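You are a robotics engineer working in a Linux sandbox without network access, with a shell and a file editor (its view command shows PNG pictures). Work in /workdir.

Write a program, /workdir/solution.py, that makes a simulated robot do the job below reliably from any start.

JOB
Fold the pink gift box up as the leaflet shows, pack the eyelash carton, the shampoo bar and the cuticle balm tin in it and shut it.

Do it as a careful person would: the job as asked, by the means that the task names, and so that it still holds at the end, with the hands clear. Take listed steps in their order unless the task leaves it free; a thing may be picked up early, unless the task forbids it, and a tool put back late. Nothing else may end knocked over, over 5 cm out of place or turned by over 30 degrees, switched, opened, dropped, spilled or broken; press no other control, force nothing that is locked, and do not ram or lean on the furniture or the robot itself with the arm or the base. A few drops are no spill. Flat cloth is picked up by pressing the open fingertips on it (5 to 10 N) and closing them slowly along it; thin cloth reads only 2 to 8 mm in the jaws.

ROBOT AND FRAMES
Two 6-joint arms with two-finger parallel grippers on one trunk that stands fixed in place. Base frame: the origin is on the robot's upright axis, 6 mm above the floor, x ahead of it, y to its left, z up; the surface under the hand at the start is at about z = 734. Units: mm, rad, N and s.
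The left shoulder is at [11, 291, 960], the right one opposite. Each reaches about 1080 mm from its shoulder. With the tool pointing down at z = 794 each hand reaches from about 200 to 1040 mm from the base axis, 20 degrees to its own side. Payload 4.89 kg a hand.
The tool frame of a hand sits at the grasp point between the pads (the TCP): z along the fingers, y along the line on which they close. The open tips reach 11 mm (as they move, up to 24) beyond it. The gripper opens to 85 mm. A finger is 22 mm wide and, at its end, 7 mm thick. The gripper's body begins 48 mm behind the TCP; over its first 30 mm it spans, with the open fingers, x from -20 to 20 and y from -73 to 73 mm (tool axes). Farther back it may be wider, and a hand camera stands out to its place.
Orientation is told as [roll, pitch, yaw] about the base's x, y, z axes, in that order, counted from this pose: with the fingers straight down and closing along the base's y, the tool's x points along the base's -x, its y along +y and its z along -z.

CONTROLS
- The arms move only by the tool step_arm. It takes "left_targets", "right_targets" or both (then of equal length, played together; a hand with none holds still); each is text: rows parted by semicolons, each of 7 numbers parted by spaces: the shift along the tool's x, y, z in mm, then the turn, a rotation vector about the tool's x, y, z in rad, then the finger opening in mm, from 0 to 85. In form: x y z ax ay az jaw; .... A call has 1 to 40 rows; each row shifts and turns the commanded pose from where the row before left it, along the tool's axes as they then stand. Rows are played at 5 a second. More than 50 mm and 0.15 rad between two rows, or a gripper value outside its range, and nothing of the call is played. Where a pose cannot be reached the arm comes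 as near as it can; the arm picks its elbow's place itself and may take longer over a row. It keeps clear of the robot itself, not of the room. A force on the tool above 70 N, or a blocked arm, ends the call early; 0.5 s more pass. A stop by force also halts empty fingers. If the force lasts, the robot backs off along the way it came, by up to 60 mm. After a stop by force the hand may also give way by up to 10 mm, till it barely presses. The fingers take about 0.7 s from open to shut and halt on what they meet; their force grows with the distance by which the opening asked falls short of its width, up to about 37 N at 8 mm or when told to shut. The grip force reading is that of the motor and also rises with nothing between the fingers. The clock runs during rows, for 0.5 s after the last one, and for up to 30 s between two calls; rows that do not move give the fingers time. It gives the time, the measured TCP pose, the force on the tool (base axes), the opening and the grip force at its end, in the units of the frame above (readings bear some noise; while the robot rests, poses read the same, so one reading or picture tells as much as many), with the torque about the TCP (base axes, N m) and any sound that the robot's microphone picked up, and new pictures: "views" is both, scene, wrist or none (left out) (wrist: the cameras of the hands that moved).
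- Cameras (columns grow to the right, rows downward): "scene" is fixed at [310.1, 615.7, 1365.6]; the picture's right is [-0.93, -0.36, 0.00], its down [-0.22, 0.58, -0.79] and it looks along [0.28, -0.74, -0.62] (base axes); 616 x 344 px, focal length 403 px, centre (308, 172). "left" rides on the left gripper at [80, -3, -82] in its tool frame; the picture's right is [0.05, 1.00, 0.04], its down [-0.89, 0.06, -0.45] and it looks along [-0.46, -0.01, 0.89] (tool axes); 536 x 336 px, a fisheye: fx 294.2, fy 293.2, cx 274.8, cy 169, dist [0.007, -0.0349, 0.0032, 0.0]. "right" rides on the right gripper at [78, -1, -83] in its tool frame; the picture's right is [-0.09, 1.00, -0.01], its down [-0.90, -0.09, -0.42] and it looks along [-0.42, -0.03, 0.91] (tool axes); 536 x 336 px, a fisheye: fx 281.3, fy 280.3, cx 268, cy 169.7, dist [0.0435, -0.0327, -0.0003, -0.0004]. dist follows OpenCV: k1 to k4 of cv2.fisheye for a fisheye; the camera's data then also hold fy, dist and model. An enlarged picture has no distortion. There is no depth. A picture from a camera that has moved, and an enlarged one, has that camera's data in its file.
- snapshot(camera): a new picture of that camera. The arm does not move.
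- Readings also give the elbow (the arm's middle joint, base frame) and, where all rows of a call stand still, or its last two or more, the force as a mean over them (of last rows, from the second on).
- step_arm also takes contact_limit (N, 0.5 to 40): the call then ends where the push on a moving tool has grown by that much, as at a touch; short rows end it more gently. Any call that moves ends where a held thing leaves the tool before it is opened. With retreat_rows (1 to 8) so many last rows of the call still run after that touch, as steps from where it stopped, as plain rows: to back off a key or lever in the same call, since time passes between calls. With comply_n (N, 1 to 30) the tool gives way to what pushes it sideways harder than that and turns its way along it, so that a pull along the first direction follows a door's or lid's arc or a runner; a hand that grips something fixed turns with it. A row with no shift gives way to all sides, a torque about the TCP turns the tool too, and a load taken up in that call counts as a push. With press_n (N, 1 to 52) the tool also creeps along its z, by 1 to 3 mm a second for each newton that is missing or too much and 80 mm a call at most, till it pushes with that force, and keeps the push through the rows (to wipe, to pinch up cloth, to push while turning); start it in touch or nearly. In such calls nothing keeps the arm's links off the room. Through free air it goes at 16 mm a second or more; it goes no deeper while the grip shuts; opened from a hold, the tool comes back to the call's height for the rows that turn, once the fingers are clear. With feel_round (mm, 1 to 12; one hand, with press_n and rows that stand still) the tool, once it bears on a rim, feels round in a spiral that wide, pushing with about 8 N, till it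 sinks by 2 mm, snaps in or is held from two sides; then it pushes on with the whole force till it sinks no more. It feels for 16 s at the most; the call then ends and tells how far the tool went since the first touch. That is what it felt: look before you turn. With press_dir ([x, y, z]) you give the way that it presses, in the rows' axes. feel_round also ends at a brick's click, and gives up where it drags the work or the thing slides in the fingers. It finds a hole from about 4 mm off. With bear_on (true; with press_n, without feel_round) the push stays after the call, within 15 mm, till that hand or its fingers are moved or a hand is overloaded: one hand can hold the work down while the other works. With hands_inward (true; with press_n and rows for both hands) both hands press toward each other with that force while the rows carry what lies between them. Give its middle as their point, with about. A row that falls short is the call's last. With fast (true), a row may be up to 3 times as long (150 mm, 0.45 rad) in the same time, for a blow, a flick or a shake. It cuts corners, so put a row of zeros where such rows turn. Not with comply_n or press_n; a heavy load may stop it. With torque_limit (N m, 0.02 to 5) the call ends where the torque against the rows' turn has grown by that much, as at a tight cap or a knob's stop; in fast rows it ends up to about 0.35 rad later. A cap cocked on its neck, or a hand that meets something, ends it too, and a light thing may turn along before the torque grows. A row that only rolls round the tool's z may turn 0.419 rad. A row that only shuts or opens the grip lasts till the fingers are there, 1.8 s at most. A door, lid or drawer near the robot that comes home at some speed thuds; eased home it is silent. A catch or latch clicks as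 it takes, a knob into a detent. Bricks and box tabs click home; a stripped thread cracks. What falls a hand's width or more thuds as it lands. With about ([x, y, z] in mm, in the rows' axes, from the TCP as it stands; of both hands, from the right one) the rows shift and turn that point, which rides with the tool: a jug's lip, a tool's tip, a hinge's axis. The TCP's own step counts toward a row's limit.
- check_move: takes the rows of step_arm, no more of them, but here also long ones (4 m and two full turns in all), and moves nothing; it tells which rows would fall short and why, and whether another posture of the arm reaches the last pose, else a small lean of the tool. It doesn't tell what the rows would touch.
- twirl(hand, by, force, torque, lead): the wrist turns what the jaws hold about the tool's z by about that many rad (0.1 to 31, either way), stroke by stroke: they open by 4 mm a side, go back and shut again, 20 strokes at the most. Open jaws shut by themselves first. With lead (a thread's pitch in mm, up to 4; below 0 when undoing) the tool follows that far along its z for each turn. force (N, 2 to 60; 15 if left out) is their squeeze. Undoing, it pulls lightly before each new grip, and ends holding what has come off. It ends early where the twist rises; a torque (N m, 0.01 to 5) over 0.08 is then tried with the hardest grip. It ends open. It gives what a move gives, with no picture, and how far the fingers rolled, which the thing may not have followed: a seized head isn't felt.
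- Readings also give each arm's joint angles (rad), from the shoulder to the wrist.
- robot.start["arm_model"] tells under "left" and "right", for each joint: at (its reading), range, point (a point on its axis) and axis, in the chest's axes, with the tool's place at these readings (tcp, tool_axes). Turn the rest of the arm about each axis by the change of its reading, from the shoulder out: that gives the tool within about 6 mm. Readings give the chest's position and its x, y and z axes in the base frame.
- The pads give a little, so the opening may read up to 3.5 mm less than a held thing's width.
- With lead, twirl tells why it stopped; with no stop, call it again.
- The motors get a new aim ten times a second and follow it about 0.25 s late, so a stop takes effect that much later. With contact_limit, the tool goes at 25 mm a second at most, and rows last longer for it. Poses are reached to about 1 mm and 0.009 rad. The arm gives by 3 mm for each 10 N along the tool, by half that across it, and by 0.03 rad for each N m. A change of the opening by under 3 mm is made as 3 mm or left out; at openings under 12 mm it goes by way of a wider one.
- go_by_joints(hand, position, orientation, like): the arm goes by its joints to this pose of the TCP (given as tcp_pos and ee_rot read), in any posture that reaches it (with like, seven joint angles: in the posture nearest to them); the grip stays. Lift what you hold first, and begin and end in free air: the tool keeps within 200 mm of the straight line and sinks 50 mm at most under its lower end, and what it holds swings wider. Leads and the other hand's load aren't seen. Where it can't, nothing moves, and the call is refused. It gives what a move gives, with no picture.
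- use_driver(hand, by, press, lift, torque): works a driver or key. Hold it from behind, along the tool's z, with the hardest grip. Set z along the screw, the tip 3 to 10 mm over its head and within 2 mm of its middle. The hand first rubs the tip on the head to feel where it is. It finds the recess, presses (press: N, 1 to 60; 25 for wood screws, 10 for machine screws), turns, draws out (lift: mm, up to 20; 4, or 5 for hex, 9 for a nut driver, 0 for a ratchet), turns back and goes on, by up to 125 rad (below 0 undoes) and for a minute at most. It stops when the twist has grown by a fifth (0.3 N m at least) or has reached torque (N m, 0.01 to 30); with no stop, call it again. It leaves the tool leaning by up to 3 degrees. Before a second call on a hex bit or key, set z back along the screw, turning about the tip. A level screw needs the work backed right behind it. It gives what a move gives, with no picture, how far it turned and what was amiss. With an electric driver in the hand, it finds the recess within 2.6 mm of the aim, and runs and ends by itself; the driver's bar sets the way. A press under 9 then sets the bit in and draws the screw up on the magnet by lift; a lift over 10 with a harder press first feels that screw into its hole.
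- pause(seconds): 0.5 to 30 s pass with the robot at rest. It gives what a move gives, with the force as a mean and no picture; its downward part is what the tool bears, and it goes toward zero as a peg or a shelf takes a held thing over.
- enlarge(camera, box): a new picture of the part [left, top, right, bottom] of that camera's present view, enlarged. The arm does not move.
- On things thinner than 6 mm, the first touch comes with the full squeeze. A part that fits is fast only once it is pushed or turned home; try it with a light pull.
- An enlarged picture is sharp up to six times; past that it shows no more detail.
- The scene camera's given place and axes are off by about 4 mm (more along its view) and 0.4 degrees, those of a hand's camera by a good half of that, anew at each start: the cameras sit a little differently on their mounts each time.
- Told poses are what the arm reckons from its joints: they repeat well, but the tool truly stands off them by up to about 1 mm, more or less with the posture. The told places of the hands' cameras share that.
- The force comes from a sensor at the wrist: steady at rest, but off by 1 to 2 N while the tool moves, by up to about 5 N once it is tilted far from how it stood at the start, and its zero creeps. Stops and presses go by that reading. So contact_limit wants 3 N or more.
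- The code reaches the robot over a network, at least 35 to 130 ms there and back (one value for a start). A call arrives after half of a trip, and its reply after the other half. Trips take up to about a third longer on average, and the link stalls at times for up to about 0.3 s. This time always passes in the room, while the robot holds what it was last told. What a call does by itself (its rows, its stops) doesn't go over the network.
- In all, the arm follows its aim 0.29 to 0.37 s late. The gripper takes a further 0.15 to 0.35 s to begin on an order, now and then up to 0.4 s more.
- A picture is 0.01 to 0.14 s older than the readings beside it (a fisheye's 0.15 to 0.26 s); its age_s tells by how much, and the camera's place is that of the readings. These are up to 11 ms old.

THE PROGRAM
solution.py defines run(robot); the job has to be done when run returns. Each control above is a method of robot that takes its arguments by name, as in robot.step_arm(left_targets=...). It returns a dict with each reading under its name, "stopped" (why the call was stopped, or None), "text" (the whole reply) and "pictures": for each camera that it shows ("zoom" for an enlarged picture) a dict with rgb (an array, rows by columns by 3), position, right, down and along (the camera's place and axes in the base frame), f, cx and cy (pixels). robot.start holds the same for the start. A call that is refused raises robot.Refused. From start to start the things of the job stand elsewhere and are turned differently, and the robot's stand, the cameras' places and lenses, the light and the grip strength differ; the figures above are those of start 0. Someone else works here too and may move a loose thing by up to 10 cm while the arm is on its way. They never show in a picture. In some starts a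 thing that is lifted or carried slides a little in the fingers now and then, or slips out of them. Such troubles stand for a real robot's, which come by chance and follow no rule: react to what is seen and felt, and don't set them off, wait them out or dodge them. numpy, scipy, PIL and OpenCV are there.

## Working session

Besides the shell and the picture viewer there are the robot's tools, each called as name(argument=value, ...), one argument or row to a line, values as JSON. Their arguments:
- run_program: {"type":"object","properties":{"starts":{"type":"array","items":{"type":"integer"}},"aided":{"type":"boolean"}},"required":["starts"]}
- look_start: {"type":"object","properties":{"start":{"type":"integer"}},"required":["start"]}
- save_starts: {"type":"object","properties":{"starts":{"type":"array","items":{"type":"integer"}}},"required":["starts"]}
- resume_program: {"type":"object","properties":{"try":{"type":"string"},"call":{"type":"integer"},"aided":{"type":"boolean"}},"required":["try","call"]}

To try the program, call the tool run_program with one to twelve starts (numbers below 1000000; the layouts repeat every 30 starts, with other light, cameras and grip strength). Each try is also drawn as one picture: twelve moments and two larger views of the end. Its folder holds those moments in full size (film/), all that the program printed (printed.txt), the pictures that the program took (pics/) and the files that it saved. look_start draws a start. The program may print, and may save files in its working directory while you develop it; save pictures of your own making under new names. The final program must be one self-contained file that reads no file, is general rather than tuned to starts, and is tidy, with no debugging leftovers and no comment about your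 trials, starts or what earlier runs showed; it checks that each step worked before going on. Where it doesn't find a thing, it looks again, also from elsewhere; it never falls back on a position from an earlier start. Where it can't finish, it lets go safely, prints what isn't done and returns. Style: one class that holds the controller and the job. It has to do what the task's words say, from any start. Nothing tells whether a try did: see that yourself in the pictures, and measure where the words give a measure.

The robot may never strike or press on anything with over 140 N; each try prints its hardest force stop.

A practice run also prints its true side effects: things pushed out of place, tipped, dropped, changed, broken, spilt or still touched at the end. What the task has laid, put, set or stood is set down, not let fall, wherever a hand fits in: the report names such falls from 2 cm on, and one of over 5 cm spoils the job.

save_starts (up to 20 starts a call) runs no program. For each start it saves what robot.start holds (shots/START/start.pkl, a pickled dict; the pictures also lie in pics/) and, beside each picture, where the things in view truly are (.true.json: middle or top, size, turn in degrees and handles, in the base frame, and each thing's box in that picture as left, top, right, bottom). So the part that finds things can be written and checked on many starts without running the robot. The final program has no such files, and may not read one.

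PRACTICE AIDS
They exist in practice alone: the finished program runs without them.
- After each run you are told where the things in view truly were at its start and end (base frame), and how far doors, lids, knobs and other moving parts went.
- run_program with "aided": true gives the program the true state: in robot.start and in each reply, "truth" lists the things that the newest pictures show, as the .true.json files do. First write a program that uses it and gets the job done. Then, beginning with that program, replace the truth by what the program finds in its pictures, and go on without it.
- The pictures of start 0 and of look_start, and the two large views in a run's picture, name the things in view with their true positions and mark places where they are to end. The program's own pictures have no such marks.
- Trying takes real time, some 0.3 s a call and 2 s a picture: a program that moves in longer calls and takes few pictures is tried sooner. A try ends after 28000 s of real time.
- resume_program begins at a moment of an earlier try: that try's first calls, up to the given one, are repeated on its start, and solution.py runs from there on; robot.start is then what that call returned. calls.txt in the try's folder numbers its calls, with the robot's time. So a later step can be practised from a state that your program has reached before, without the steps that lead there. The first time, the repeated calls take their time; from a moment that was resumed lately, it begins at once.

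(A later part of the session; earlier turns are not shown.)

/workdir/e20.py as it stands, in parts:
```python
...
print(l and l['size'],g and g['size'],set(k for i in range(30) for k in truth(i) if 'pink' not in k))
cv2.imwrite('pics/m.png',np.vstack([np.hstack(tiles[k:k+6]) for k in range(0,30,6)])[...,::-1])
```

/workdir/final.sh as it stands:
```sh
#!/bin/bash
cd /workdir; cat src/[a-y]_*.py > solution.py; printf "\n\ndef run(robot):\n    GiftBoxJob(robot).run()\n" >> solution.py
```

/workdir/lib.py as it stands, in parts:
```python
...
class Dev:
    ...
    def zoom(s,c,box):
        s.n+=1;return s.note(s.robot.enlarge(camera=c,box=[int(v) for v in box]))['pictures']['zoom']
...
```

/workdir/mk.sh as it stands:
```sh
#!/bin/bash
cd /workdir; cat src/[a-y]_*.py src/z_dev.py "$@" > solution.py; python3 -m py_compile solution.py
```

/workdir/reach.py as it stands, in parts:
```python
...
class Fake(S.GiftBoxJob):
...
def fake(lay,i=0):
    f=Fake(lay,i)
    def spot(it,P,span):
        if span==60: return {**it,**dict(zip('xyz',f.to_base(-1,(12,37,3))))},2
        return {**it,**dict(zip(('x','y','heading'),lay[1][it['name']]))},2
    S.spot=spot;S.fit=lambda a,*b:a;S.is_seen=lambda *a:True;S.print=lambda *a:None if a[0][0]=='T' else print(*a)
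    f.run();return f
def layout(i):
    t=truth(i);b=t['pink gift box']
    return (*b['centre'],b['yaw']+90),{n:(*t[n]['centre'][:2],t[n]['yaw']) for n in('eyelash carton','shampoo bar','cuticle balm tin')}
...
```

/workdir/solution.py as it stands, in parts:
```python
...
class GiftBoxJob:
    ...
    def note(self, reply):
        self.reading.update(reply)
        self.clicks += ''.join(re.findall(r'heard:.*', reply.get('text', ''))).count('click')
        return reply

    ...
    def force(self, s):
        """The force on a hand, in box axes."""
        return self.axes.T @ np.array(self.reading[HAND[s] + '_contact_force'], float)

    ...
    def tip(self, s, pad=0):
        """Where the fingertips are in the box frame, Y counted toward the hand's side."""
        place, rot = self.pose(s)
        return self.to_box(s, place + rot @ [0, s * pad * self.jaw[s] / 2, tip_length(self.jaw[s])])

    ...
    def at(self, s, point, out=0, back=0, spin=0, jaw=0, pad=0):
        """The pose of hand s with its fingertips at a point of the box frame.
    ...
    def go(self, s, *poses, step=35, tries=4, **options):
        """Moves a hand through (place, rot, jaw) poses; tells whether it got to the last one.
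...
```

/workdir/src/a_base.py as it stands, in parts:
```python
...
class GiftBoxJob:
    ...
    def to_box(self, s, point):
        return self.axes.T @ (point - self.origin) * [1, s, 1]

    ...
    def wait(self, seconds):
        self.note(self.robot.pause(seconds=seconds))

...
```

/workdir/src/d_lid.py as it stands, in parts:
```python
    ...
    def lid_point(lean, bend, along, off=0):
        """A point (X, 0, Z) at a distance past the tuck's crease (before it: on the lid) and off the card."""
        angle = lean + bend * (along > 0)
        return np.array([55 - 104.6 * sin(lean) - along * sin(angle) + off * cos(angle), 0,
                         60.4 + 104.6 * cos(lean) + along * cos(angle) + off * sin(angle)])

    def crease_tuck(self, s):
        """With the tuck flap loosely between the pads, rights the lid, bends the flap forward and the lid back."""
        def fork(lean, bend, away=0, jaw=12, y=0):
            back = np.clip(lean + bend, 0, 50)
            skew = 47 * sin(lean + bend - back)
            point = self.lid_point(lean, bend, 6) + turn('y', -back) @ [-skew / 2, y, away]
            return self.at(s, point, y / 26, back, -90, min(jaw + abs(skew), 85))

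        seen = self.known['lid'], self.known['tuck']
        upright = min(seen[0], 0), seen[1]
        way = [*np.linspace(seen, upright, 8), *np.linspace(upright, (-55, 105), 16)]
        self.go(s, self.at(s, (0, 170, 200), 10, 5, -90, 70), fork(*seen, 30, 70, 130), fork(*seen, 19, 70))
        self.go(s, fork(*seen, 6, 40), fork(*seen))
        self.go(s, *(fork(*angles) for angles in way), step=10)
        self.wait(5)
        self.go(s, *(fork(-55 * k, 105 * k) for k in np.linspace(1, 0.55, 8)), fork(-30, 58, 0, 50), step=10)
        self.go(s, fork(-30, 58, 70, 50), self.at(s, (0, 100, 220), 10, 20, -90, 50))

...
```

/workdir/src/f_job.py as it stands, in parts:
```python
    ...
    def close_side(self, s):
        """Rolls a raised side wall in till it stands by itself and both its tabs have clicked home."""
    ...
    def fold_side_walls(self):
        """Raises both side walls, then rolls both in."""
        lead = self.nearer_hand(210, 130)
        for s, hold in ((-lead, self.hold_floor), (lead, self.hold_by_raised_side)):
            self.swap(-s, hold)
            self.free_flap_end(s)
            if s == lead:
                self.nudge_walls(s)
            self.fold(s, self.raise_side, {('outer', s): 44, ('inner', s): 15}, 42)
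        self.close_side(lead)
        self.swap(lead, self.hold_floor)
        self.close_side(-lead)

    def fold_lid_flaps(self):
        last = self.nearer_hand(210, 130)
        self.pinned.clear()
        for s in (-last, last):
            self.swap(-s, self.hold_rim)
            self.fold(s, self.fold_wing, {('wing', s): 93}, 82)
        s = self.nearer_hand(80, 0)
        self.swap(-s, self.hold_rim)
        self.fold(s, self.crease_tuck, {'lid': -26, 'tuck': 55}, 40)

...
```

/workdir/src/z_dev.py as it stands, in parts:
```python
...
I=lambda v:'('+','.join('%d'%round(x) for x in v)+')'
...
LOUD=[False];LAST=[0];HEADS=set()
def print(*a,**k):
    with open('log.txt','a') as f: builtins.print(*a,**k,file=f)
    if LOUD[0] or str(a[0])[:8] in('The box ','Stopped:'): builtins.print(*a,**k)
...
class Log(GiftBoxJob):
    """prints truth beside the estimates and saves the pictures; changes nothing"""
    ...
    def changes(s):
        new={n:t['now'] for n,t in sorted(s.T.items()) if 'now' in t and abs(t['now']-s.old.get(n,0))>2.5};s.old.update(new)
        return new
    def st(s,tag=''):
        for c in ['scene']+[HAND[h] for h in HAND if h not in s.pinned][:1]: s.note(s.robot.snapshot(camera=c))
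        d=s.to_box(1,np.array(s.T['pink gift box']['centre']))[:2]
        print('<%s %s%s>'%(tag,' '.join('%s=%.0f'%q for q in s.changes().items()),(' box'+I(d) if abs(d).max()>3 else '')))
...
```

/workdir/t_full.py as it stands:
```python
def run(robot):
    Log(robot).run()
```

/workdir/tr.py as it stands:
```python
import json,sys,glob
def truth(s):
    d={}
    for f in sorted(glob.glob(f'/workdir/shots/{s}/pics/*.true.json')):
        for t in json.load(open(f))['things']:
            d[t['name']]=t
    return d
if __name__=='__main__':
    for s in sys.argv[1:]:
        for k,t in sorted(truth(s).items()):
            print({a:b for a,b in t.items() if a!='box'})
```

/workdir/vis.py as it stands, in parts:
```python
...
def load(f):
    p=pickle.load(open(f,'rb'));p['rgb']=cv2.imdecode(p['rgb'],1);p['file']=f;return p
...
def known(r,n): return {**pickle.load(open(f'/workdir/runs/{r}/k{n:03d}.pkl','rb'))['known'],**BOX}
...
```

```bash
cd /workdir; python3 - <<'E'
import cv2,numpy as np,glob
T=[]
for d in sorted(glob.glob('runs/074_*')):
    im=cv2.imread(sorted(glob.glob(d+'/film/*.png'))[-1]);h,w=im.shape[:2]
    im=cv2.resize(im[int(h*.2):,int(w*.15):int(w*.8)],(400,280));cv2.putText(im,d[14:],(5,20),0,0.7,(0,255,255),2);T.append(im)
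cv2.imwrite('pics/m.png',np.vstack([np.hstack(T[k:k+4]) for k in(0,4,8)]))
E
python3 - <<'E'
import re,difflib
def L(d):
    r=[l.split() for l in open('/workdir/runs/%s/calls.txt'%d)];t=[0]+[float(x[1]) for x in r]
    return [(x[3][0]+('L' if x[3]=='pause' and t[i+1]-t[i]>2.5 else ''),round(t[i+1]-t[i],1),t[i+1]) for i,x in enumerate(r)]
for d in('074_start93026','074_start111024','074_start96010'):
    a=L(d);out=[];n=0
    for i,(k,dt,t) in enumerate(a):
        if k=='e':
            if n>1: out.append('%d[%d]'%(n,i+1))
            n=0
        elif k=='s': n+=1
    print(d,' '.join(out))
E
```

```text
074_start93026 2[13] 7[28] 15[49] 9[63] 8[76] 4[86] 7[100] 6[111] 7[125] 24[154] 7[166] 30[201] 6[213] 16[234] 8[247] 7[260] 5[270] 18[293] 9[307] 9[323] 6[334] 9[350] 6[362] 5[372] 2[379] 7[403] 6[411] 2[424] 7[442] 6[450] 2[463] 7[481] 7[490] 6[507] 10[523]
074_start111024 2[13] 8[29] 15[50] 9[64] 8[77] 4[87] 7[101] 6[112] 7[126] 24[155] 7[167] 30[202] 6[214] 14[233] 9[247] 6[259] 14[278] 9[292] 9[308] 7[320] 9[336] 6[348] 5[358] 2[365] 7[389] 6[397] 2[410] 7[428] 7[437] 2[450] 7[468] 7[477] 7[495] 12[513]
074_start96010 2[13] 7[28] 15[49] 8[62] 8[75] 4[85] 7[99] 7[111] 7[125] 6[136] 15[156] 6[167] 24[196] 7[208] 30[243] 6[255] 12[272] 10[287] 6[299] 16[320] 9[334] 9[350] 7[362] 9[378] 6[390] 6[401] 2[408] 2[427] 11[449] 6[457] 2[470] 12[493] 7[511] 6[519] 2[532] 7[550] 6[558] 7[576] 12[594]
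```

View /workdir/pics/m.png

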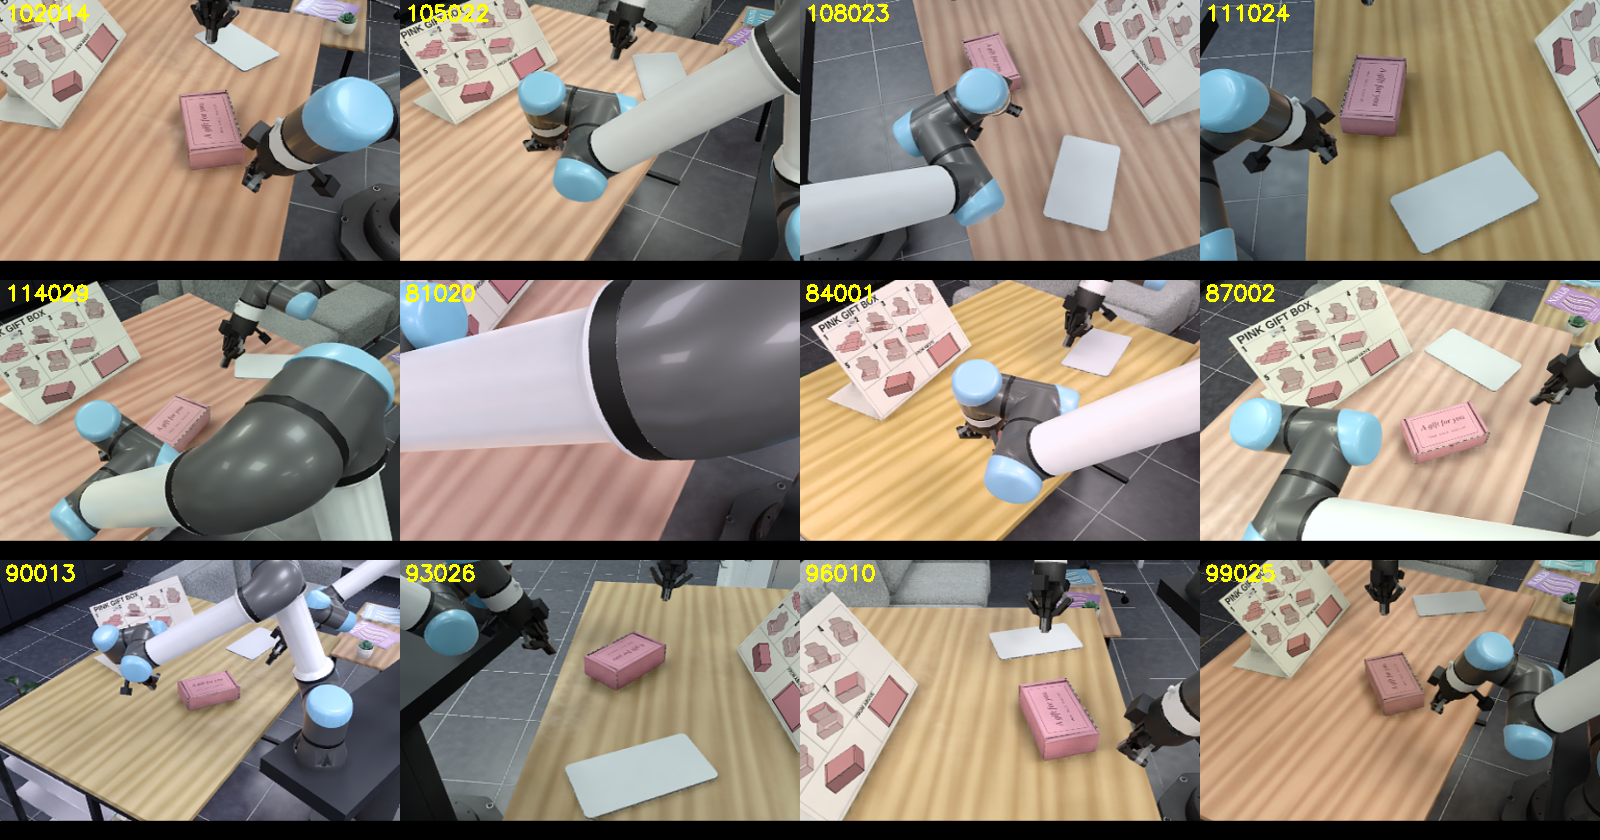

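```bash
cd /workdir && python3 - <<'E'
import cv2,numpy as np,glob
def L(d):
    r=[l.split() for l in open('/workdir/runs/%s/calls.txt'%d)];t=[0]+[float(x[1]) for x in r]
    return ['%s%.1f'%(x[3][0].replace('s',''),t[i+1]-t[i])+('[%d]'%(i+1))*(x[3][0]=='e') for i,x in enumerate(r)]
print(*L('074_start93026')[203:296]);print(*L('074_start111024')[204:281])
T=[]
for d in('81020','84001','105022','114029'):
    im=cv2.resize(cv2.imread(sorted(glob.glob('runs/074_start%s/pics/*zoom.png'%d))[-1]),(300,300));cv2.putText(im,d,(5,20),0,0.7,(0,255,255),2);T.append(im)
Z=sorted(glob.glob('runs/074_start93026/pics/*zoom.png'))
E=[i+1 for i,l in enumerate(open('runs/074_start93026/calls.txt')) if 'enlarge' in l]
for c in(250,263,273,296):
    im=cv2.resize(cv2.imread(Z[E.index(c)])[60:460,68:468],(300,300));cv2.putText(im,'93026 #%d'%c,(5,20),0,0.7,(0,255,255),2);T.append(im)
cv2.imwrite('pics/m.png',np.vstack([np.hstack(T[k:k+4]) for k in(0,4)]))
E
```

```text
e0.2[204] 4.2 4.2 4.0 p3.6 3.4 1.4 2.0 p1.1 e0.1[213] 2.3 p1.1 e0.1[216] 4.0 4.8 3.0 1.6 2.1 1.4 1.0 1.8 1.2 1.9 1.9 1.8 1.6 1.8 1.2 2.2 p1.1 e0.2[234] 2.2 p1.1 e0.1[237] 4.0 2.8 1.8 2.0 3.8 2.8 1.6 2.7 p1.1 e0.2[247] 2.3 p1.1 e0.1[250] 4.7 4.2 4.2 1.0 p3.7 3.2 1.4 3.5 p1.1 e0.1[260] 2.2 p1.2 e0.1[263] 4.7 2.6 2.8 1.6 1.8 p1.2 e0.1[270] 2.4 p1.1 e0.1[273] 4.5 5.7 3.5 1.0 1.0 1.6 1.9 1.7 1.0 1.9 1.4 2.0 1.9 2.0 1.7 1.8 1.2 2.5 p1.2 e0.1[293] 2.2 p1.1 e0.2[296]
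e0.1[205] 5.2 4.2 4.0 p3.6 3.4 1.5 2.9 p1.1 e0.2[214] 2.2 p1.1 e0.1[217] 4.0 4.8 3.0 1.7 2.1 1.7 1.0 2.0 1.9 1.2 1.8 1.9 1.2 2.0 p1.1 e0.1[233] 2.5 p1.1 e0.1[236] 4.0 3.0 1.6 2.0 2.8 3.7 1.6 1.0 3.0 p1.1 e0.1[247] 2.2 p1.2 e0.1[250] 4.0 4.2 4.0 p3.6 3.4 1.4 2.0 p1.1 e0.2[259] 2.3 p1.1 e0.2[262] 4.3 4.8 3.5 1.0 1.0 1.7 2.1 1.7 1.7 2.1 1.7 1.8 1.2 2.0 p1.2 e0.1[278] 2.2 p1.2 e0.1[281]
```

View /workdir/pics/m.png

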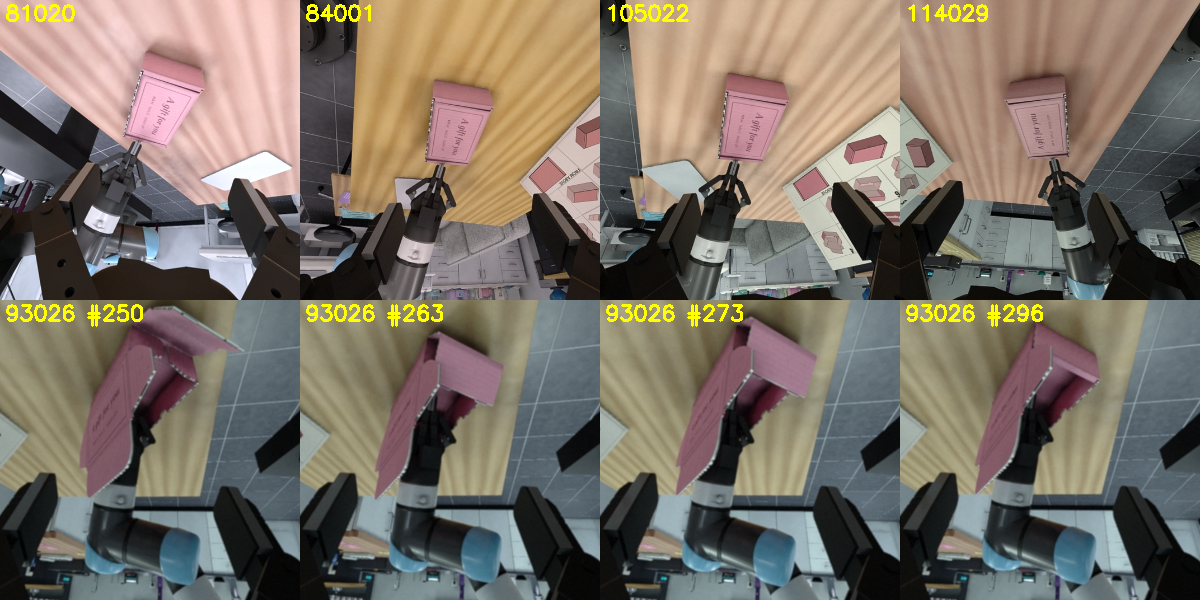

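```bash
cd /workdir; cat > /tmp/p.py <<'E'
def run(robot):
    d=Log(robot);LOUD[0]=True
    for c in('scene','left'): d.note(robot.snapshot(camera=c))
    b=d.T['pink gift box'];d.known.update(x=b['centre'][0],y=b['centre'][1],z=b['centre'][2]-1.9,yaw=b['yaw']+90);d.changes()
    s=1;d.pinned[-1]=(*d.aim[-1],0)
    def pose(y,z,out=0): return d.at(s,(0,y,z),out,14)
    print('holder',I(d.tip(-1)),I(d.force(-1)))
    d.go(s,pose(205,140,15),pose(215,100,20),pose(200,60,28))
    d.go(s,pose(160,62,28),pose(130,75,22),pose(110,80,15),step=8)
    for p in((90,80,10),(76,77,8),(71,72.5,7),(66,68,6),(62.5,61,5),(59,54,4),(57.5,47,2),(56,41),(56,31)):
        ok=d.go(s,pose(*p),step=5)
        d.st('%s F%s H%s'%(I(d.tip(s)),I(d.force(s)),I(d.force(-s))))
        if not ok: break
E
./mk.sh /tmp/p.py
```

```text
(no output)
```

resume_program(
  try="074_start93026",
  call=250,
  aided=true,
)

```text
start 93026: the program ran to its end; ended at 548 s after 31 calls; force stops 0; side effects: the hand isn't clear of gift box; picture: runs/075_start93026/film.png
truly, at the start (base frame, mm): pink gift box middle [500.0, 320.0, 746.0], turned -110.0 degrees; eyelash carton middle [586.0, -48.0, 758.0], turned 141.0 degrees; pink gift box inside top [504.0, 319.0, 747.0], turned -110.0 degrees; shampoo bar middle [644.0, 13.0, 761.0], turned 55.0 degrees; cuticle balm tin middle [721.0, 67.0, 759.0], turned 130.0 degrees; pink gift box left outer wall middle [542.0, 436.0, 746.0], turned to -0.0 degrees (shut 90.0, open 0.0); pink gift box left wall top middle [553.0, 467.0, 746.0], turned to 0.0 degrees (shut 90.0, open 0.0); pink gift box left back ear middle [616.0, 399.0, 746.0], turned to 0.0 degrees (shut 90.0, open 0.0); gift goods board middle [669.0,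 0.0, 748.0], turned 132.0 degrees; pink gift box left front ear middle [461.0, 455.0, 746.0], turned to -0.0 degrees (shut 90.0, open 0.0); pink gift box left inner wall middle [564.0, 497.0, 746.0], turned to 0.0 degrees (shut 90.0, open 0.0); pink gift box back wall middle [579.0, 292.0, 746.0], turned to -0.0 degrees (shut 90.0, open 0.0); pink gift box front wall middle [422.0, 348.0, 746.0], turned to 0.0 degrees (shut 90.0, open 0.0); pink gift box left lid wing middle [691.0, 361.0, 746.0], turned to 0.0 degrees (shut 90.0, open 0.0); pink gift box lid middle [656.0, 264.0, 746.0], turned to -0.0 degrees (shut 90.0, open 0.0); pink gift box right outer wall middle [459.0, 204.0, 746.0], turned to -0.0 degrees (shut 90.0, open 0.0)
truly, at the end (base frame, mm): pink gift box middle [521.0, 355.0, 746.0], turned -109.0 degrees; eyelash carton middle [586.0, -48.0, 758.0], turned 141.0 degrees; shampoo bar middle [644.0, 13.0, 761.0], turned 55.0 degrees; cuticle balm tin middle [721.0, 67.0, 759.0], turned 130.0 degrees; pink gift box front wall middle [469.0, 373.0, 775.0], turned to 88.0 degrees (shut 90.0, open 0.0); pink gift box back wall middle [573.0, 337.0, 776.0], turned to 88.2 degrees (shut 90.0, open 0.0); pink gift box left inner wall middle [550.0, 436.0, 775.0], turned to 85.6 degrees (shut 90.0, open 0.0); pink gift box left wall top middle [551.0, 440.0, 805.0], turned to 93.7 degrees (shut 90.0, open 0.0); pink gift box left outer wall middle [552.0, 443.0, 776.0], turned to 89.5 degrees (shut 90.0, open 0.0); pink gift box left front ear middle [521.0, 450.0, 775.0], turned to 89.5 degrees (shut 90.0, open 0.0); pink gift box lid middle [566.0, 339.0, 857.0], turned to 11.0 degrees (shut 90.0, open 0.0); pink gift box right front ear middle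 [462.0, 279.0, 775.0], turned to 89.0 degrees (shut 90.0, open 0.0); pink gift box left lid wing middle [600.0, 437.0, 857.0], turned to 1.0 degrees (shut 90.0, open 0.0); pink gift box right back ear middle [521.0, 259.0, 775.0], turned to 88.0 degrees (shut 90.0, open 0.0); pink gift box right outer wall middle [483.0, 245.0, 765.0], turned to 39.7 degrees (shut 90.0, open 0.0); pink gift box right lid wing middle [532.0, 241.0, 857.0], turned to 1.2 degrees (shut 90.0, open 0.0)
truly, parts that move: pink gift box left outer wall turns from 90 (shut) to 0 (open) degrees: -0 at the start, -0 to 90.4 on the way, 89.5 at the end; pink gift box left wall top turns from 90 (shut) to 0 (open) degrees: 0 at the start, -0.1 to 98.3 on the way, 93.7 at the end; pink gift box left back ear turns from 90 (shut) to 0 (open) degrees: 0 at the start, -22.7 to 147.9 on the way, 89.5 at the end; pink gift box left front ear turns from 90 (shut) to 0 (open) degrees: -0 at the start, -39.4 to 152.4 on the way, 89.5 at the end; pink gift box left inner wall turns from 90 (shut) to 0 (open) degrees: 0 at the start, 0 to 110 on the way, 85.6 at the end; pink gift box back wall turns from 90 (shut) to 0 (open) degrees: -0 at the start, -0 to 144.6 on the way, 88.2 at the end; pink gift box front wall turns from 90 (shut) to 0 (open) degrees: 0 at the start, 0 to 149.6 on the way, 88 at the end; pink gift box left lid wing turns from 90 (shut) to 0 (open) degrees: 0 at the start, 0 to 1.1 on the way, 1 at the end
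holder (68,157,281) (-1,0,0)
<(-3,88,70) F(0,1,-2) H(0,0,0) fw=88 box(-3,31)>
<(-3,74,67) F(1,1,-1) H(0,0,0)  box(-3,31)>
<(-3,69,62) F(0,1,-1) H(0,0,-1)  box(-3,31)>
<(-2,64,58) F(0,2,-2) H(0,0,-1)  box(-3,31)>
<(-3,60,51) F(0,0,-1) H(-1,0,-1)  box(-3,31)>
<(-3,57,44) F(-1,1,-2) H(0,0,-1)  box(-3,31)>
<(-2,55,37) F(0,1,-1) H(0,0,0)  box(-3,31)>
<(-2,54,31) F(0,1,-2) H(0,0,-1)  box(-3,31)>
<(-1,53,21) F(0,1,-1) H(0,0,-1)  box(-3,31)>
```

```bash
cd /workdir && sed -i 's/s=1;d.pinned\[-1\]=(\*d.aim\[-1\],0)/s=-1/; s/I(d.tip(-1)),I(d.force(-1))/I(d.tip(1)),I(d.force(1))/; s/(.scene.,.left.)/("scene","right")/' /tmp/p.py && ./mk.sh /tmp/p.py; grep -n "s=-1\|holder\|right" /tmp/p.py
```

```text
3:    for c in("scene","right"): d.note(robot.snapshot(camera=c))
5:    s=-1
7:    print('holder',I(d.tip(1)),I(d.force(1)))
```

resume_program(
  try="074_start93026",
  call=250,
  aided=true,
)

```text
start 93026: the program ran to its end; ended at 548 s after 31 calls; force stops 0; side effects: gift box is still touched; gift box front is still touched; gift box right inner is still touched; picture: runs/076_start93026/film.png
truly, at the start (base frame, mm): pink gift box middle [500.0, 320.0, 746.0], turned -110.0 degrees; eyelash carton middle [586.0, -48.0, 758.0], turned 141.0 degrees; pink gift box inside top [504.0, 319.0, 747.0], turned -110.0 degrees; shampoo bar middle [644.0, 13.0, 761.0], turned 55.0 degrees; cuticle balm tin middle [721.0, 67.0, 759.0], turned 130.0 degrees; pink gift box left outer wall middle [542.0, 436.0, 746.0], turned to -0.0 degrees (shut 90.0, open 0.0); pink gift box left wall top middle [553.0, 467.0, 746.0], turned to 0.0 degrees (shut 90.0, open 0.0); pink gift box left back ear middle [616.0, 399.0, 746.0], turned to 0.0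 degrees (shut 90.0, open 0.0); gift goods board middle [669.0, 0.0, 748.0], turned 132.0 degrees; pink gift box left front ear middle [461.0, 455.0, 746.0], turned to -0.0 degrees (shut 90.0, open 0.0); pink gift box left inner wall middle [564.0, 497.0, 746.0], turned to 0.0 degrees (shut 90.0, open 0.0); pink gift box back wall middle [579.0, 292.0, 746.0], turned to -0.0 degrees (shut 90.0, open 0.0); pink gift box front wall middle [422.0, 348.0, 746.0], turned to 0.0 degrees (shut 90.0, open 0.0); pink gift box left lid wing middle [691.0, 361.0, 746.0], turned to 0.0 degrees (shut 90.0, open 0.0); pink gift box lid middle [656.0, 264.0, 746.0], turned to -0.0 degrees (shut 90.0, open 0.0); pink gift box right outer wall middle [459.0, 204.0, 746.0], turned to -0.0 degrees (shut 90.0, open 0.0)
truly, at the end (base frame, mm): pink gift box middle [515.0, 342.0, 746.0], turned -113.0 degrees; eyelash carton middle [586.0, -48.0, 758.0], turned 141.0 degrees; pink gift box inside top [519.0, 340.0, 747.0], turned -113.0 degrees; shampoo bar middle [644.0, 13.0, 761.0], turned 55.0 degrees; cuticle balm tin middle [721.0, 67.0, 759.0], turned 130.0 degrees; pink gift box right wall top middle [481.0, 258.0, 805.0], turned to 94.7 degrees (shut 90.0, open 0.0); pink gift box right inner wall middle [485.0, 270.0, 777.0], turned to 67.0 degrees (shut 90.0, open 0.0); pink gift box right outer wall middle [479.0, 255.0, 776.0], turned to 89.0 degrees (shut 90.0, open 0.0); pink gift box right front ear middle [450.0, 271.0, 776.0], turned to 89.3 degrees (shut 90.0, open 0.0); pink gift box right back ear middle [510.0, 246.0, 775.0], turned to 89.4 degrees (shut 90.0, open 0.0); pink gift box front wall middle [463.0, 363.0, 775.0], turned to 84.8 degrees (shut 90.0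, open 0.0); pink gift box back wall middle [566.0, 320.0, 776.0], turned to 87.6 degrees (shut 90.0, open 0.0); pink gift box left inner wall middle [549.0, 421.0, 775.0], turned to 85.6 degrees (shut 90.0, open 0.0); pink gift box left outer wall middle [551.0, 428.0, 776.0], turned to 89.5 degrees (shut 90.0, open 0.0); pink gift box left front ear middle [520.0, 438.0, 776.0], turned to 89.4 degrees (shut 90.0, open 0.0); pink gift box left wall top middle [550.0, 425.0, 805.0], turned to 93.7 degrees (shut 90.0, open 0.0)
truly, parts that move: pink gift box left outer wall turns from 90 (shut) to 0 (open) degrees: -0 at the start, -0 to 89.5 on the way, 89.5 at the end; pink gift box left wall top turns from 90 (shut) to 0 (open) degrees: 0 at the start, 0 to 93.8 on the way, 93.7 at the end; pink gift box left back ear turns from 90 (shut) to 0 (open) degrees: 0 at the start, 0 to 0 on the way, 0 at the end; pink gift box left front ear turns from 90 (shut) to 0 (open) degrees: -0 at the start, -0 to 89.4 on the way, 89.4 at the end; pink gift box left inner wall turns from 90 (shut) to 0 (open) degrees: 0 at the start, 0 to 85.6 on the way, 85.6 at the end; pink gift box back wall turns from 90 (shut) to 0 (open) degrees: -0 at the start, -0 to 88 on the way, 87.6 at the end; pink gift box front wall turns from 90 (shut) to 0 (open) degrees: 0 at the start, 0 to 84.8 on the way, 84.8 at the end; pink gift box left lid wing turns from 90 (shut) to 0 (open) degrees: 0 at the start, 0 to 1.1 on the way, 1.1 at the end
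holder (-2,25,8) (2,-4,28)
<(0,89,83) F(-2,-2,6) H(2,10,22) riw=11 rlw=6 row=86 box(-2,18)>
<(0,77,76) F(0,-3,0) H(1,10,23) riw=23 row=90 rwt=9 box(-2,18)>
<(0,72,73) F(0,-7,4) H(1,10,23) rbe=94 rfe=92 riw=27 rwt=24 box(-2,18)>
<(0,66,70) F(-1,-5,6) H(2,10,22) rwt=52 box(-2,18)>
<(0,62,64) F(-1,-2,7) H(2,10,22) riw=20 rwt=84 box(-2,18)>
<(0,57,58) F(-1,0,9) H(2,9,22) rbe=90 riw=29 rwt=94 box(-2,18)>
<(0,54,54) F(-1,3,12) H(2,10,22) rfe=89 riw=41 box(-2,18)>
<(0,54,44) F(-1,4,6) H(2,8,22) riw=64 box(-2,18)>
<(0,52,37) F(-2,8,10) H(2,6,23)  box(-3,17)>
```

```bash
cd /workdir; ./mk.sh t_full.py; python3 - <<'E'
import glob,pickle,numpy as np
out=[]
for d in sorted(glob.glob('runs/0[567]*')):
    V=[pickle.load(open(f,'rb')) for f in sorted(glob.glob(d+'/v*.pkl'))]
    if len(V)<40 or not V[0].get('truth'): continue
    r=[]
    for a,b in zip(V,V[1:]):
        t=b.get('tag')
        if isinstance(t,dict) and t!=a['tag'] and 27 in t.values():
            T=a['truth'];r.append('%.0f+%.0f:%.0f'%(T['bw']['now'],T['l']['now'],np.linalg.norm(np.subtract(b['truth']['pink gift box']['centre'],T['pink gift box']['centre']))))
    out.append(d[5:].replace('_start','/')+' '+' '.join(r))
print(' | '.join(out))
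from reach import *
old=Fake.go;L={}
def go(s,h,*p,**k):
    f=sys._getframe(1)
    if f.f_code.co_name=='fold_wing': L[i]=max(L.get(i,0),f.f_locals['lean'])
    return old(s,h,*p,**k)
Fake.go=go
for i in range(30): fake(layout(i),i)
print({k:v for k,v in L.items() if v>3})
E
./final.sh
```

```text
050/11 86+7:0 88+6:0 | 050/16 79+26:0 | 050/19 86+7:0 88+6:0 | 050/3 85+8:0 88+7:0 | 050/4 85+8:0 88+7:0 | 050/6 85+9:0 88+8:0 | 050/9 85+8:1 88+7:0 | 051/1 85+8:0 88+6:0 | 051/1000 85+8:0 88+8:1 | 051/107 85+8:0 88+8:0 | 051/16 86+7:0 88+7:0 | 051/2012 84+9:0 88+9:0 | 051/228 86+7:0 88+7:0 | 051/3005 85+8:1 88+7:0 | 051/4002 86+8:0 88+6:0 | 051/5024 86+7:0 88+7:0 | 054/1000 85+9:1 88+8:0 | 054/5024 86+7:0 88+6:1 | 054/6013 85+9:0 88+2:1 | 054/7028 85+7:0 88+6:0 | 054/8014 85+6:0 88+6:1 | 054/9007 85+8:1 88+7:0 | 055/1000 85+8:0 88+6:0 | 055/19 86+7:0 88+6:0 | 055/3005 84+9:0 88+8:0 | 055/6013 85+9:0 88+8:0 | 056/1000 85+8:0 88+8:1 | 056/10005 86+9:0 88+7:0 | 056/10034 86+7:1 88+6:0 | 056/10052 84+10:0 88+9:0 | 056/10062 85+8:0 88+7:0 | 056/10083 85+8:0 88+8:0 | 056/10119 85+8:0 88+7:0 | 056/3005 85+9:0 88+8:0 | 061/12013 85+12:0 88+9:11 | 061/12049 86+10:0 88+7:0 | 061/12062 85+12:1 88+10:5 | 061/12104 86+10:1 88+7:1 | 061/12132 86+9:1 88+7:0 | 061/12165 86+10:1 88+7:1 | 061/12188 85+11:1 88+9:1 | 061/12215 86+10:0 88+7:1 | 061/12244 86+10:1 88+7:0 | 064/12062 85+12:0 89+10:4 | 064/12132 86+9:0 88+7:0 | 064/13031 86+9:1 88+7:0 | 064/13066 86+10:0 88+8:0 | 064/13080 86+11:0 88+8:0 | 064/13117 86+10:1 88+8:0 | 064/13143 86+11:0 88+8:0 | 064/13188 86+10:0 88+7:0 | 068/12 86+9:1 88+7:0 | 068/13 85+12:1 88+9:19 | 068/14 86+9:0 88+7:0 | 068/20 86+9:0 88+7:0 | 068/21 86+10:1 88+7:0 | 068/25 86+9:0 88+6:0 | 072/10 86+11:0 88+8:1 | 072/12 85+11:0 88+8:0 | 072/20 86+10:0 88+7:1 | 072/21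 86+10:0 88+7:0 | 072/6 86+11:0 88+8:0 | 072/69001 86+11:0 88+8:0
{12: 21, 14: 9}
```

```bash
cd /workdir && cat > /tmp/p.py <<'E'
def run(robot):
    d=Log(robot);LOUD[0]=True
    for c in('scene','left'): d.note(robot.snapshot(camera=c))
    b=d.T['pink gift box'];d.known.update(x=b['centre'][0],y=b['centre'][1],z=b['centre'][2]-1.9,yaw=b['yaw']+90);d.changes()
    s=1
    def see(t):
        d.note(robot.snapshot(camera='scene'));print(t,'bw%.1f l%.1f tf%.1f w%.1f F%s box%s'%(*(d.T[k]['now'] for k in('bw','l','tf','llw')),I(d.force(s)),I(d.to_box(1,np.array(d.T['pink gift box']['centre']))[:2])),end='; ')
    def push(lean): return d.at(s,d.lid_point(lean,0,-20,-12)+[0,60,0],25,20)
    see('start');print('')
    d.go(s,push(25))
    for a in(-15,-22,-28,-34,-40):
        d.go(s,*map(push,np.linspace(15,a,8)),step=12);d.wait(1);see('at%d'%a)
        d.go(s,*map(push,np.linspace(a,25,8)),step=12);d.wait(8);see('rest');print('')
E
./mk.sh /tmp/p.py
```

```text
(no output)
```

resume_program(
  try="074_start93026",
  call=241,
  aided=true,
)

```text
start 93026: the program crashed; ended at 510 s after 3 calls; force stops 0; side effects: gift box is still touched; picture: runs/077_start93026/film.png
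truly, at the start (base frame, mm): pink gift box middle [500.0, 320.0, 746.0], turned -110.0 degrees; eyelash carton middle [586.0, -48.0, 758.0], turned 141.0 degrees; pink gift box inside top [504.0, 319.0, 747.0], turned -110.0 degrees; shampoo bar middle [644.0, 13.0, 761.0], turned 55.0 degrees; cuticle balm tin middle [721.0, 67.0, 759.0], turned 130.0 degrees; pink gift box left outer wall middle [542.0, 436.0, 746.0], turned to -0.0 degrees (shut 90.0, open 0.0); pink gift box left wall top middle [553.0, 467.0, 746.0], turned to 0.0 degrees (shut 90.0, open 0.0); pink gift box left back ear middle [616.0, 399.0, 746.0], turned to 0.0 degrees (shut 90.0, open 0.0); gift goods board middle [669.0, 0.0, 748.0], turned 132.0 degrees; pink gift box left front ear middle [461.0, 455.0, 746.0], turned to -0.0 degrees (shut 90.0, open 0.0); pink gift box left inner wall middle [564.0, 497.0, 746.0], turned to 0.0 degrees (shut 90.0, open 0.0); pink gift box back wall middle [579.0, 292.0, 746.0], turned to -0.0 degrees (shut 90.0, open 0.0); pink gift box front wall middle [422.0, 348.0, 746.0], turned to 0.0 degrees (shut 90.0, open 0.0); pink gift box left lid wing middle [691.0, 361.0, 746.0], turned to 0.0 degrees (shut 90.0, open 0.0); pink gift box lid middle [656.0, 264.0, 746.0], turned to -0.0 degrees (shut 90.0, open 0.0); pink gift box right outer wall middle [459.0, 204.0, 746.0], turned to -0.0 degrees (shut 90.0, open 0.0)
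truly, at the end (base frame, mm): pink gift box middle [506.0, 324.0, 746.0], turned -110.0 degrees; eyelash carton middle [586.0, -48.0, 758.0], turned 141.0 degrees; shampoo bar middle [644.0, 13.0, 761.0], turned 55.0 degrees; cuticle balm tin middle [721.0, 67.0, 759.0], turned 130.0 degrees; pink gift box front wall middle [454.0, 343.0, 775.0], turned to 88.0 degrees (shut 90.0, open 0.0); pink gift box back wall middle [558.0, 306.0, 776.0], turned to 88.0 degrees (shut 90.0, open 0.0); pink gift box right front ear middle [446.0, 250.0, 775.0], turned to 89.4 degrees (shut 90.0, open 0.0); pink gift box right back ear middle [505.0, 228.0, 775.0], turned to 88.4 degrees (shut 90.0, open 0.0); pink gift box right outer wall middle [467.0, 216.0, 766.0], turned to 42.0 degrees (shut 90.0, open 0.0); pink gift box lid middle [550.0, 308.0, 856.0], turned to 12.5 degrees (shut 90.0, open 0.0); pink gift box right wall top middle [458.0, 193.0, 788.0], turned to 1.3 degrees (shut 90.0, open 0.0); pink gift box left inner wall middle [535.0, 406.0, 775.0], turned to 85.5 degrees (shut 90.0, open 0.0); pink gift box left outer wall middle [538.0, 412.0, 776.0], turned to 89.6 degrees (shut 90.0, open 0.0); pink gift box right lid wing middle [514.0, 211.0, 857.0], turned to 1.2 degrees (shut 90.0, open 0.0); pink gift box left wall top middle [536.0, 409.0, 805.0], turned to 94.9 degrees (shut 90.0, open 0.0); pink gift box right inner wall middle [453.0, 177.0, 815.0], turned to 15.6 degrees (shut 90.0, open 0.0)
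truly, parts that move: pink gift box left outer wall turns from 90 (shut) to 0 (open) degrees: -0 at the start, -0 to 90.4 on the way, 89.6 at the end; pink gift box left wall top turns from 90 (shut) to 0 (open) degrees: 0 at the start, -0.1 to 98.3 on the way, 94.9 at the end; pink gift box left back ear turns from 90 (shut) to 0 (open) degrees: 0 at the start, -22.7 to 147.9 on the way, 89.4 at the end; pink gift box left front ear turns from 90 (shut) to 0 (open) degrees: -0 at the start, -39.4 to 152.4 on the way, 89.5 at the end; pink gift box left inner wall turns from 90 (shut) to 0 (open) degrees: 0 at the start, 0 to 110 on the way, 85.5 at the end; pink gift box back wall turns from 90 (shut) to 0 (open) degrees: -0 at the start, -0 to 144.6 on the way, 88 at the end; pink gift box front wall turns from 90 (shut) to 0 (open) degrees: 0 at the start, 0 to 149.6 on the way, 88 at the end; pink gift box left lid wing turns from 90 (shut) to 0 (open) degrees: 0 at the start, 0 to 1.1 on the way, 1.1 at the end
Traceback (most recent call last):
  File "solution.py", line 1325, in run
    see('start');print('')
    ~~~^^^^^^^^^
  File "solution.py", line 1323, in see
    d.note(robot.snapshot(camera='scene'));print(t,'bw%.1f l%.1f tf%.1f w%.1f F%s box%s'%(*(d.T[k]['now'] for k in('bw','l','tf','llw')),I(d.force(s)),I(d.to_box(1,np.array(d.T['pink gift box']['centre']))[:2])),end='; ')
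                                                                                         ^^^^^^^^^^^^^^^^^^^^^^^^^^^^^^^^^^^^^^^^^^^^^^^^^^^^^^^^^^^^^^^^^^^^^^^^^^^^^^^^^^^^^^^^^^^^^^^^^^^^^^^^^^^^^^^^^^^^^^^^^^
  File "solution.py", line 1323, in <genexpr>
    d.note(robot.snapshot(camera='scene'));print(t,'bw%.1f l%.1f tf%.1f w%.1f F%s box%s'%(*(d.T[k]['now'] for k in('bw','l','tf','llw')),I(d.force(s)),I(d.to_box(1,np.array(d.T['pink gift box']['centre']))[:2])),end='; ')
                                                                                            ~~~^^^
KeyError: 'tf'
```

```bash
cd /workdir && sed -i "s/d.T\[k\]\['now'\] for k/d.T.get(k,{}).get('now',np.nan) for k/" /tmp/p.py && ./mk.sh /tmp/p.py; cp /tmp/p.py t_lid.py
```

```text
(no output)
```

resume_program(
  try="074_start93026",
  call=241,
  aided=true,
)

```text
start 93026: the program ran to its end; ended at 592 s after 34 calls; force stops 0; side effects: gift box is still touched; picture: runs/078_start93026/film.png
truly, at the start (base frame, mm): pink gift box middle [500.0, 320.0, 746.0], turned -110.0 degrees; eyelash carton middle [586.0, -48.0, 758.0], turned 141.0 degrees; pink gift box inside top [504.0, 319.0, 747.0], turned -110.0 degrees; shampoo bar middle [644.0, 13.0, 761.0], turned 55.0 degrees; cuticle balm tin middle [721.0, 67.0, 759.0], turned 130.0 degrees; pink gift box left outer wall middle [542.0, 436.0, 746.0], turned to -0.0 degrees (shut 90.0, open 0.0); pink gift box left wall top middle [553.0, 467.0, 746.0], turned to 0.0 degrees (shut 90.0, open 0.0); pink gift box left back ear middle [616.0, 399.0, 746.0], turned to 0.0 degrees (shut 90.0, open 0.0); gift goods board middle [669.0, 0.0, 748.0], turned 132.0 degrees; pink gift box left front ear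 middle [461.0, 455.0, 746.0], turned to -0.0 degrees (shut 90.0, open 0.0); pink gift box left inner wall middle [564.0, 497.0, 746.0], turned to 0.0 degrees (shut 90.0, open 0.0); pink gift box back wall middle [579.0, 292.0, 746.0], turned to -0.0 degrees (shut 90.0, open 0.0); pink gift box front wall middle [422.0, 348.0, 746.0], turned to 0.0 degrees (shut 90.0, open 0.0); pink gift box left lid wing middle [691.0, 361.0, 746.0], turned to 0.0 degrees (shut 90.0, open 0.0); pink gift box lid middle [656.0, 264.0, 746.0], turned to -0.0 degrees (shut 90.0, open 0.0); pink gift box right outer wall middle [459.0, 204.0, 746.0], turned to -0.0 degrees (shut 90.0, open 0.0)
truly, at the end (base frame, mm): pink gift box middle [506.0, 325.0, 746.0], turned -110.0 degrees; eyelash carton middle [586.0, -48.0, 758.0], turned 141.0 degrees; shampoo bar middle [644.0, 13.0, 761.0], turned 55.0 degrees; cuticle balm tin middle [721.0, 67.0, 759.0], turned 130.0 degrees; pink gift box front wall middle [454.0, 343.0, 775.0], turned to 88.1 degrees (shut 90.0, open 0.0); pink gift box back wall middle [558.0, 306.0, 776.0], turned to 87.8 degrees (shut 90.0, open 0.0); pink gift box right front ear middle [446.0, 250.0, 775.0], turned to 89.4 degrees (shut 90.0, open 0.0); pink gift box right back ear middle [505.0, 229.0, 775.0], turned to 88.4 degrees (shut 90.0, open 0.0); pink gift box left lid wing middle [602.0, 400.0, 857.0], turned to 1.0 degrees (shut 90.0, open 0.0); pink gift box right outer wall middle [467.0, 216.0, 766.0], turned to 42.0 degrees (shut 90.0, open 0.0); pink gift box left wall top middle [537.0, 409.0, 805.0], turned to 93.7 degrees (shut 90.0, open 0.0); pink gift box lid middle [567.0, 302.0, 857.0], turned to -7.3 degrees (shut 90.0, open 0.0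); pink gift box tuck flap middle [579.0, 298.0, 934.0], turned to -0.2 degrees (shut 90.0, open 0.0); pink gift box right wall top middle [458.0, 193.0, 788.0], turned to 1.3 degrees (shut 90.0, open 0.0); pink gift box left inner wall middle [535.0, 406.0, 775.0], turned to 85.6 degrees (shut 90.0, open 0.0); pink gift box left outer wall middle [538.0, 412.0, 776.0], turned to 89.5 degrees (shut 90.0, open 0.0)
truly, parts that move: pink gift box left outer wall turns from 90 (shut) to 0 (open) degrees: -0 at the start, -0 to 89.6 on the way, 89.5 at the end; pink gift box left wall top turns from 90 (shut) to 0 (open) degrees: 0 at the start, 0 to 94.9 on the way, 93.7 at the end; pink gift box left back ear turns from 90 (shut) to 0 (open) degrees: 0 at the start, 0 to 0 on the way, 0 at the end; pink gift box left front ear turns from 90 (shut) to 0 (open) degrees: -0 at the start, -0 to 89.5 on the way, 89.5 at the end; pink gift box left inner wall turns from 90 (shut) to 0 (open) degrees: 0 at the start, 0 to 85.6 on the way, 85.6 at the end; pink gift box back wall turns from 90 (shut) to 0 (open) degrees: -0 at the start, -0 to 88 on the way, 87.8 at the end; pink gift box front wall turns from 90 (shut) to 0 (open) degrees: 0 at the start, 0 to 88.1 on the way, 88.1 at the end; pink gift box left lid wing turns from 90 (shut) to 0 (open) degrees: 0 at the start, 0 to 1.1 on the way, 1 at the end
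start bw88.0 l12.5 tfnan wnan F(0,1,-2) box(0,0); 
at-15 bw86.8 l-9.6 tf-0.2 w1.1 F(-1,1,-1) box(0,0); rest bw87.8 l-0.6 tf-0.2 w1.1 F(1,1,-2) box(0,0); 
at-22 bw86.1 l-15.8 tf-0.2 w1.1 F(-1,0,-2) box(0,0); rest bw87.8 l-3.1 tf-0.2 w1.1 F(1,1,-1) box(0,0); 
at-28 bw84.9 l-19.4 tf-0.2 w1.1 F(-1,0,-1) box(0,0); rest bw87.8 l-3.1 tf-0.2 w1.0 F(1,1,-1) box(0,0); 
at-34 bw84.8 l-25.0 tf-0.2 w1.0 F(-1,0,0) box(0,0); rest bw87.8 l-3.5 tf-0.2 w1.0 F(1,1,-1) box(0,0); 
at-40 bw84.7 l-30.7 tf-0.2 w1.0 F(-1,1,-1) box(0,0); rest bw87.8 l-7.3 tf-0.2 w1.0 F(1,0,-1) box(0,1);
```

```bash
cd /workdir && python3 - <<'E'
p='src/d_lid.py';s=open(p).read()
s=s.replace('''    def crease_tuck(self, s):''','''    def nudge_lid(self, s):
        """Pushes the open lid upright: a wing that leans forward is in the way of a side flap's swing."""
        def push(lean):
            return self.at(s, self.lid_point(lean, 0, -20, -12) + [0, 60, 0], 25, 20)

        self.go(s, push(25))
        self.go(s, push(8), push(-10), step=6)
        self.go(s, push(8), push(25), step=10)

    def crease_tuck(self, s):''')
open(p,'w').write(s)
p='src/f_job.py';s=open(p).read()
s=s.replace('''        self.close_side(lead)
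''','''        self.close_side(lead)
        self.nudge_lid(lead)
''')
open(p,'w').write(s)
E
./mk.sh t_full.py; python3 reach.py | grep -E 'nudge_lid' | cut -c1-260; cp -r src bak/src_079
```

```text
(no output)
```

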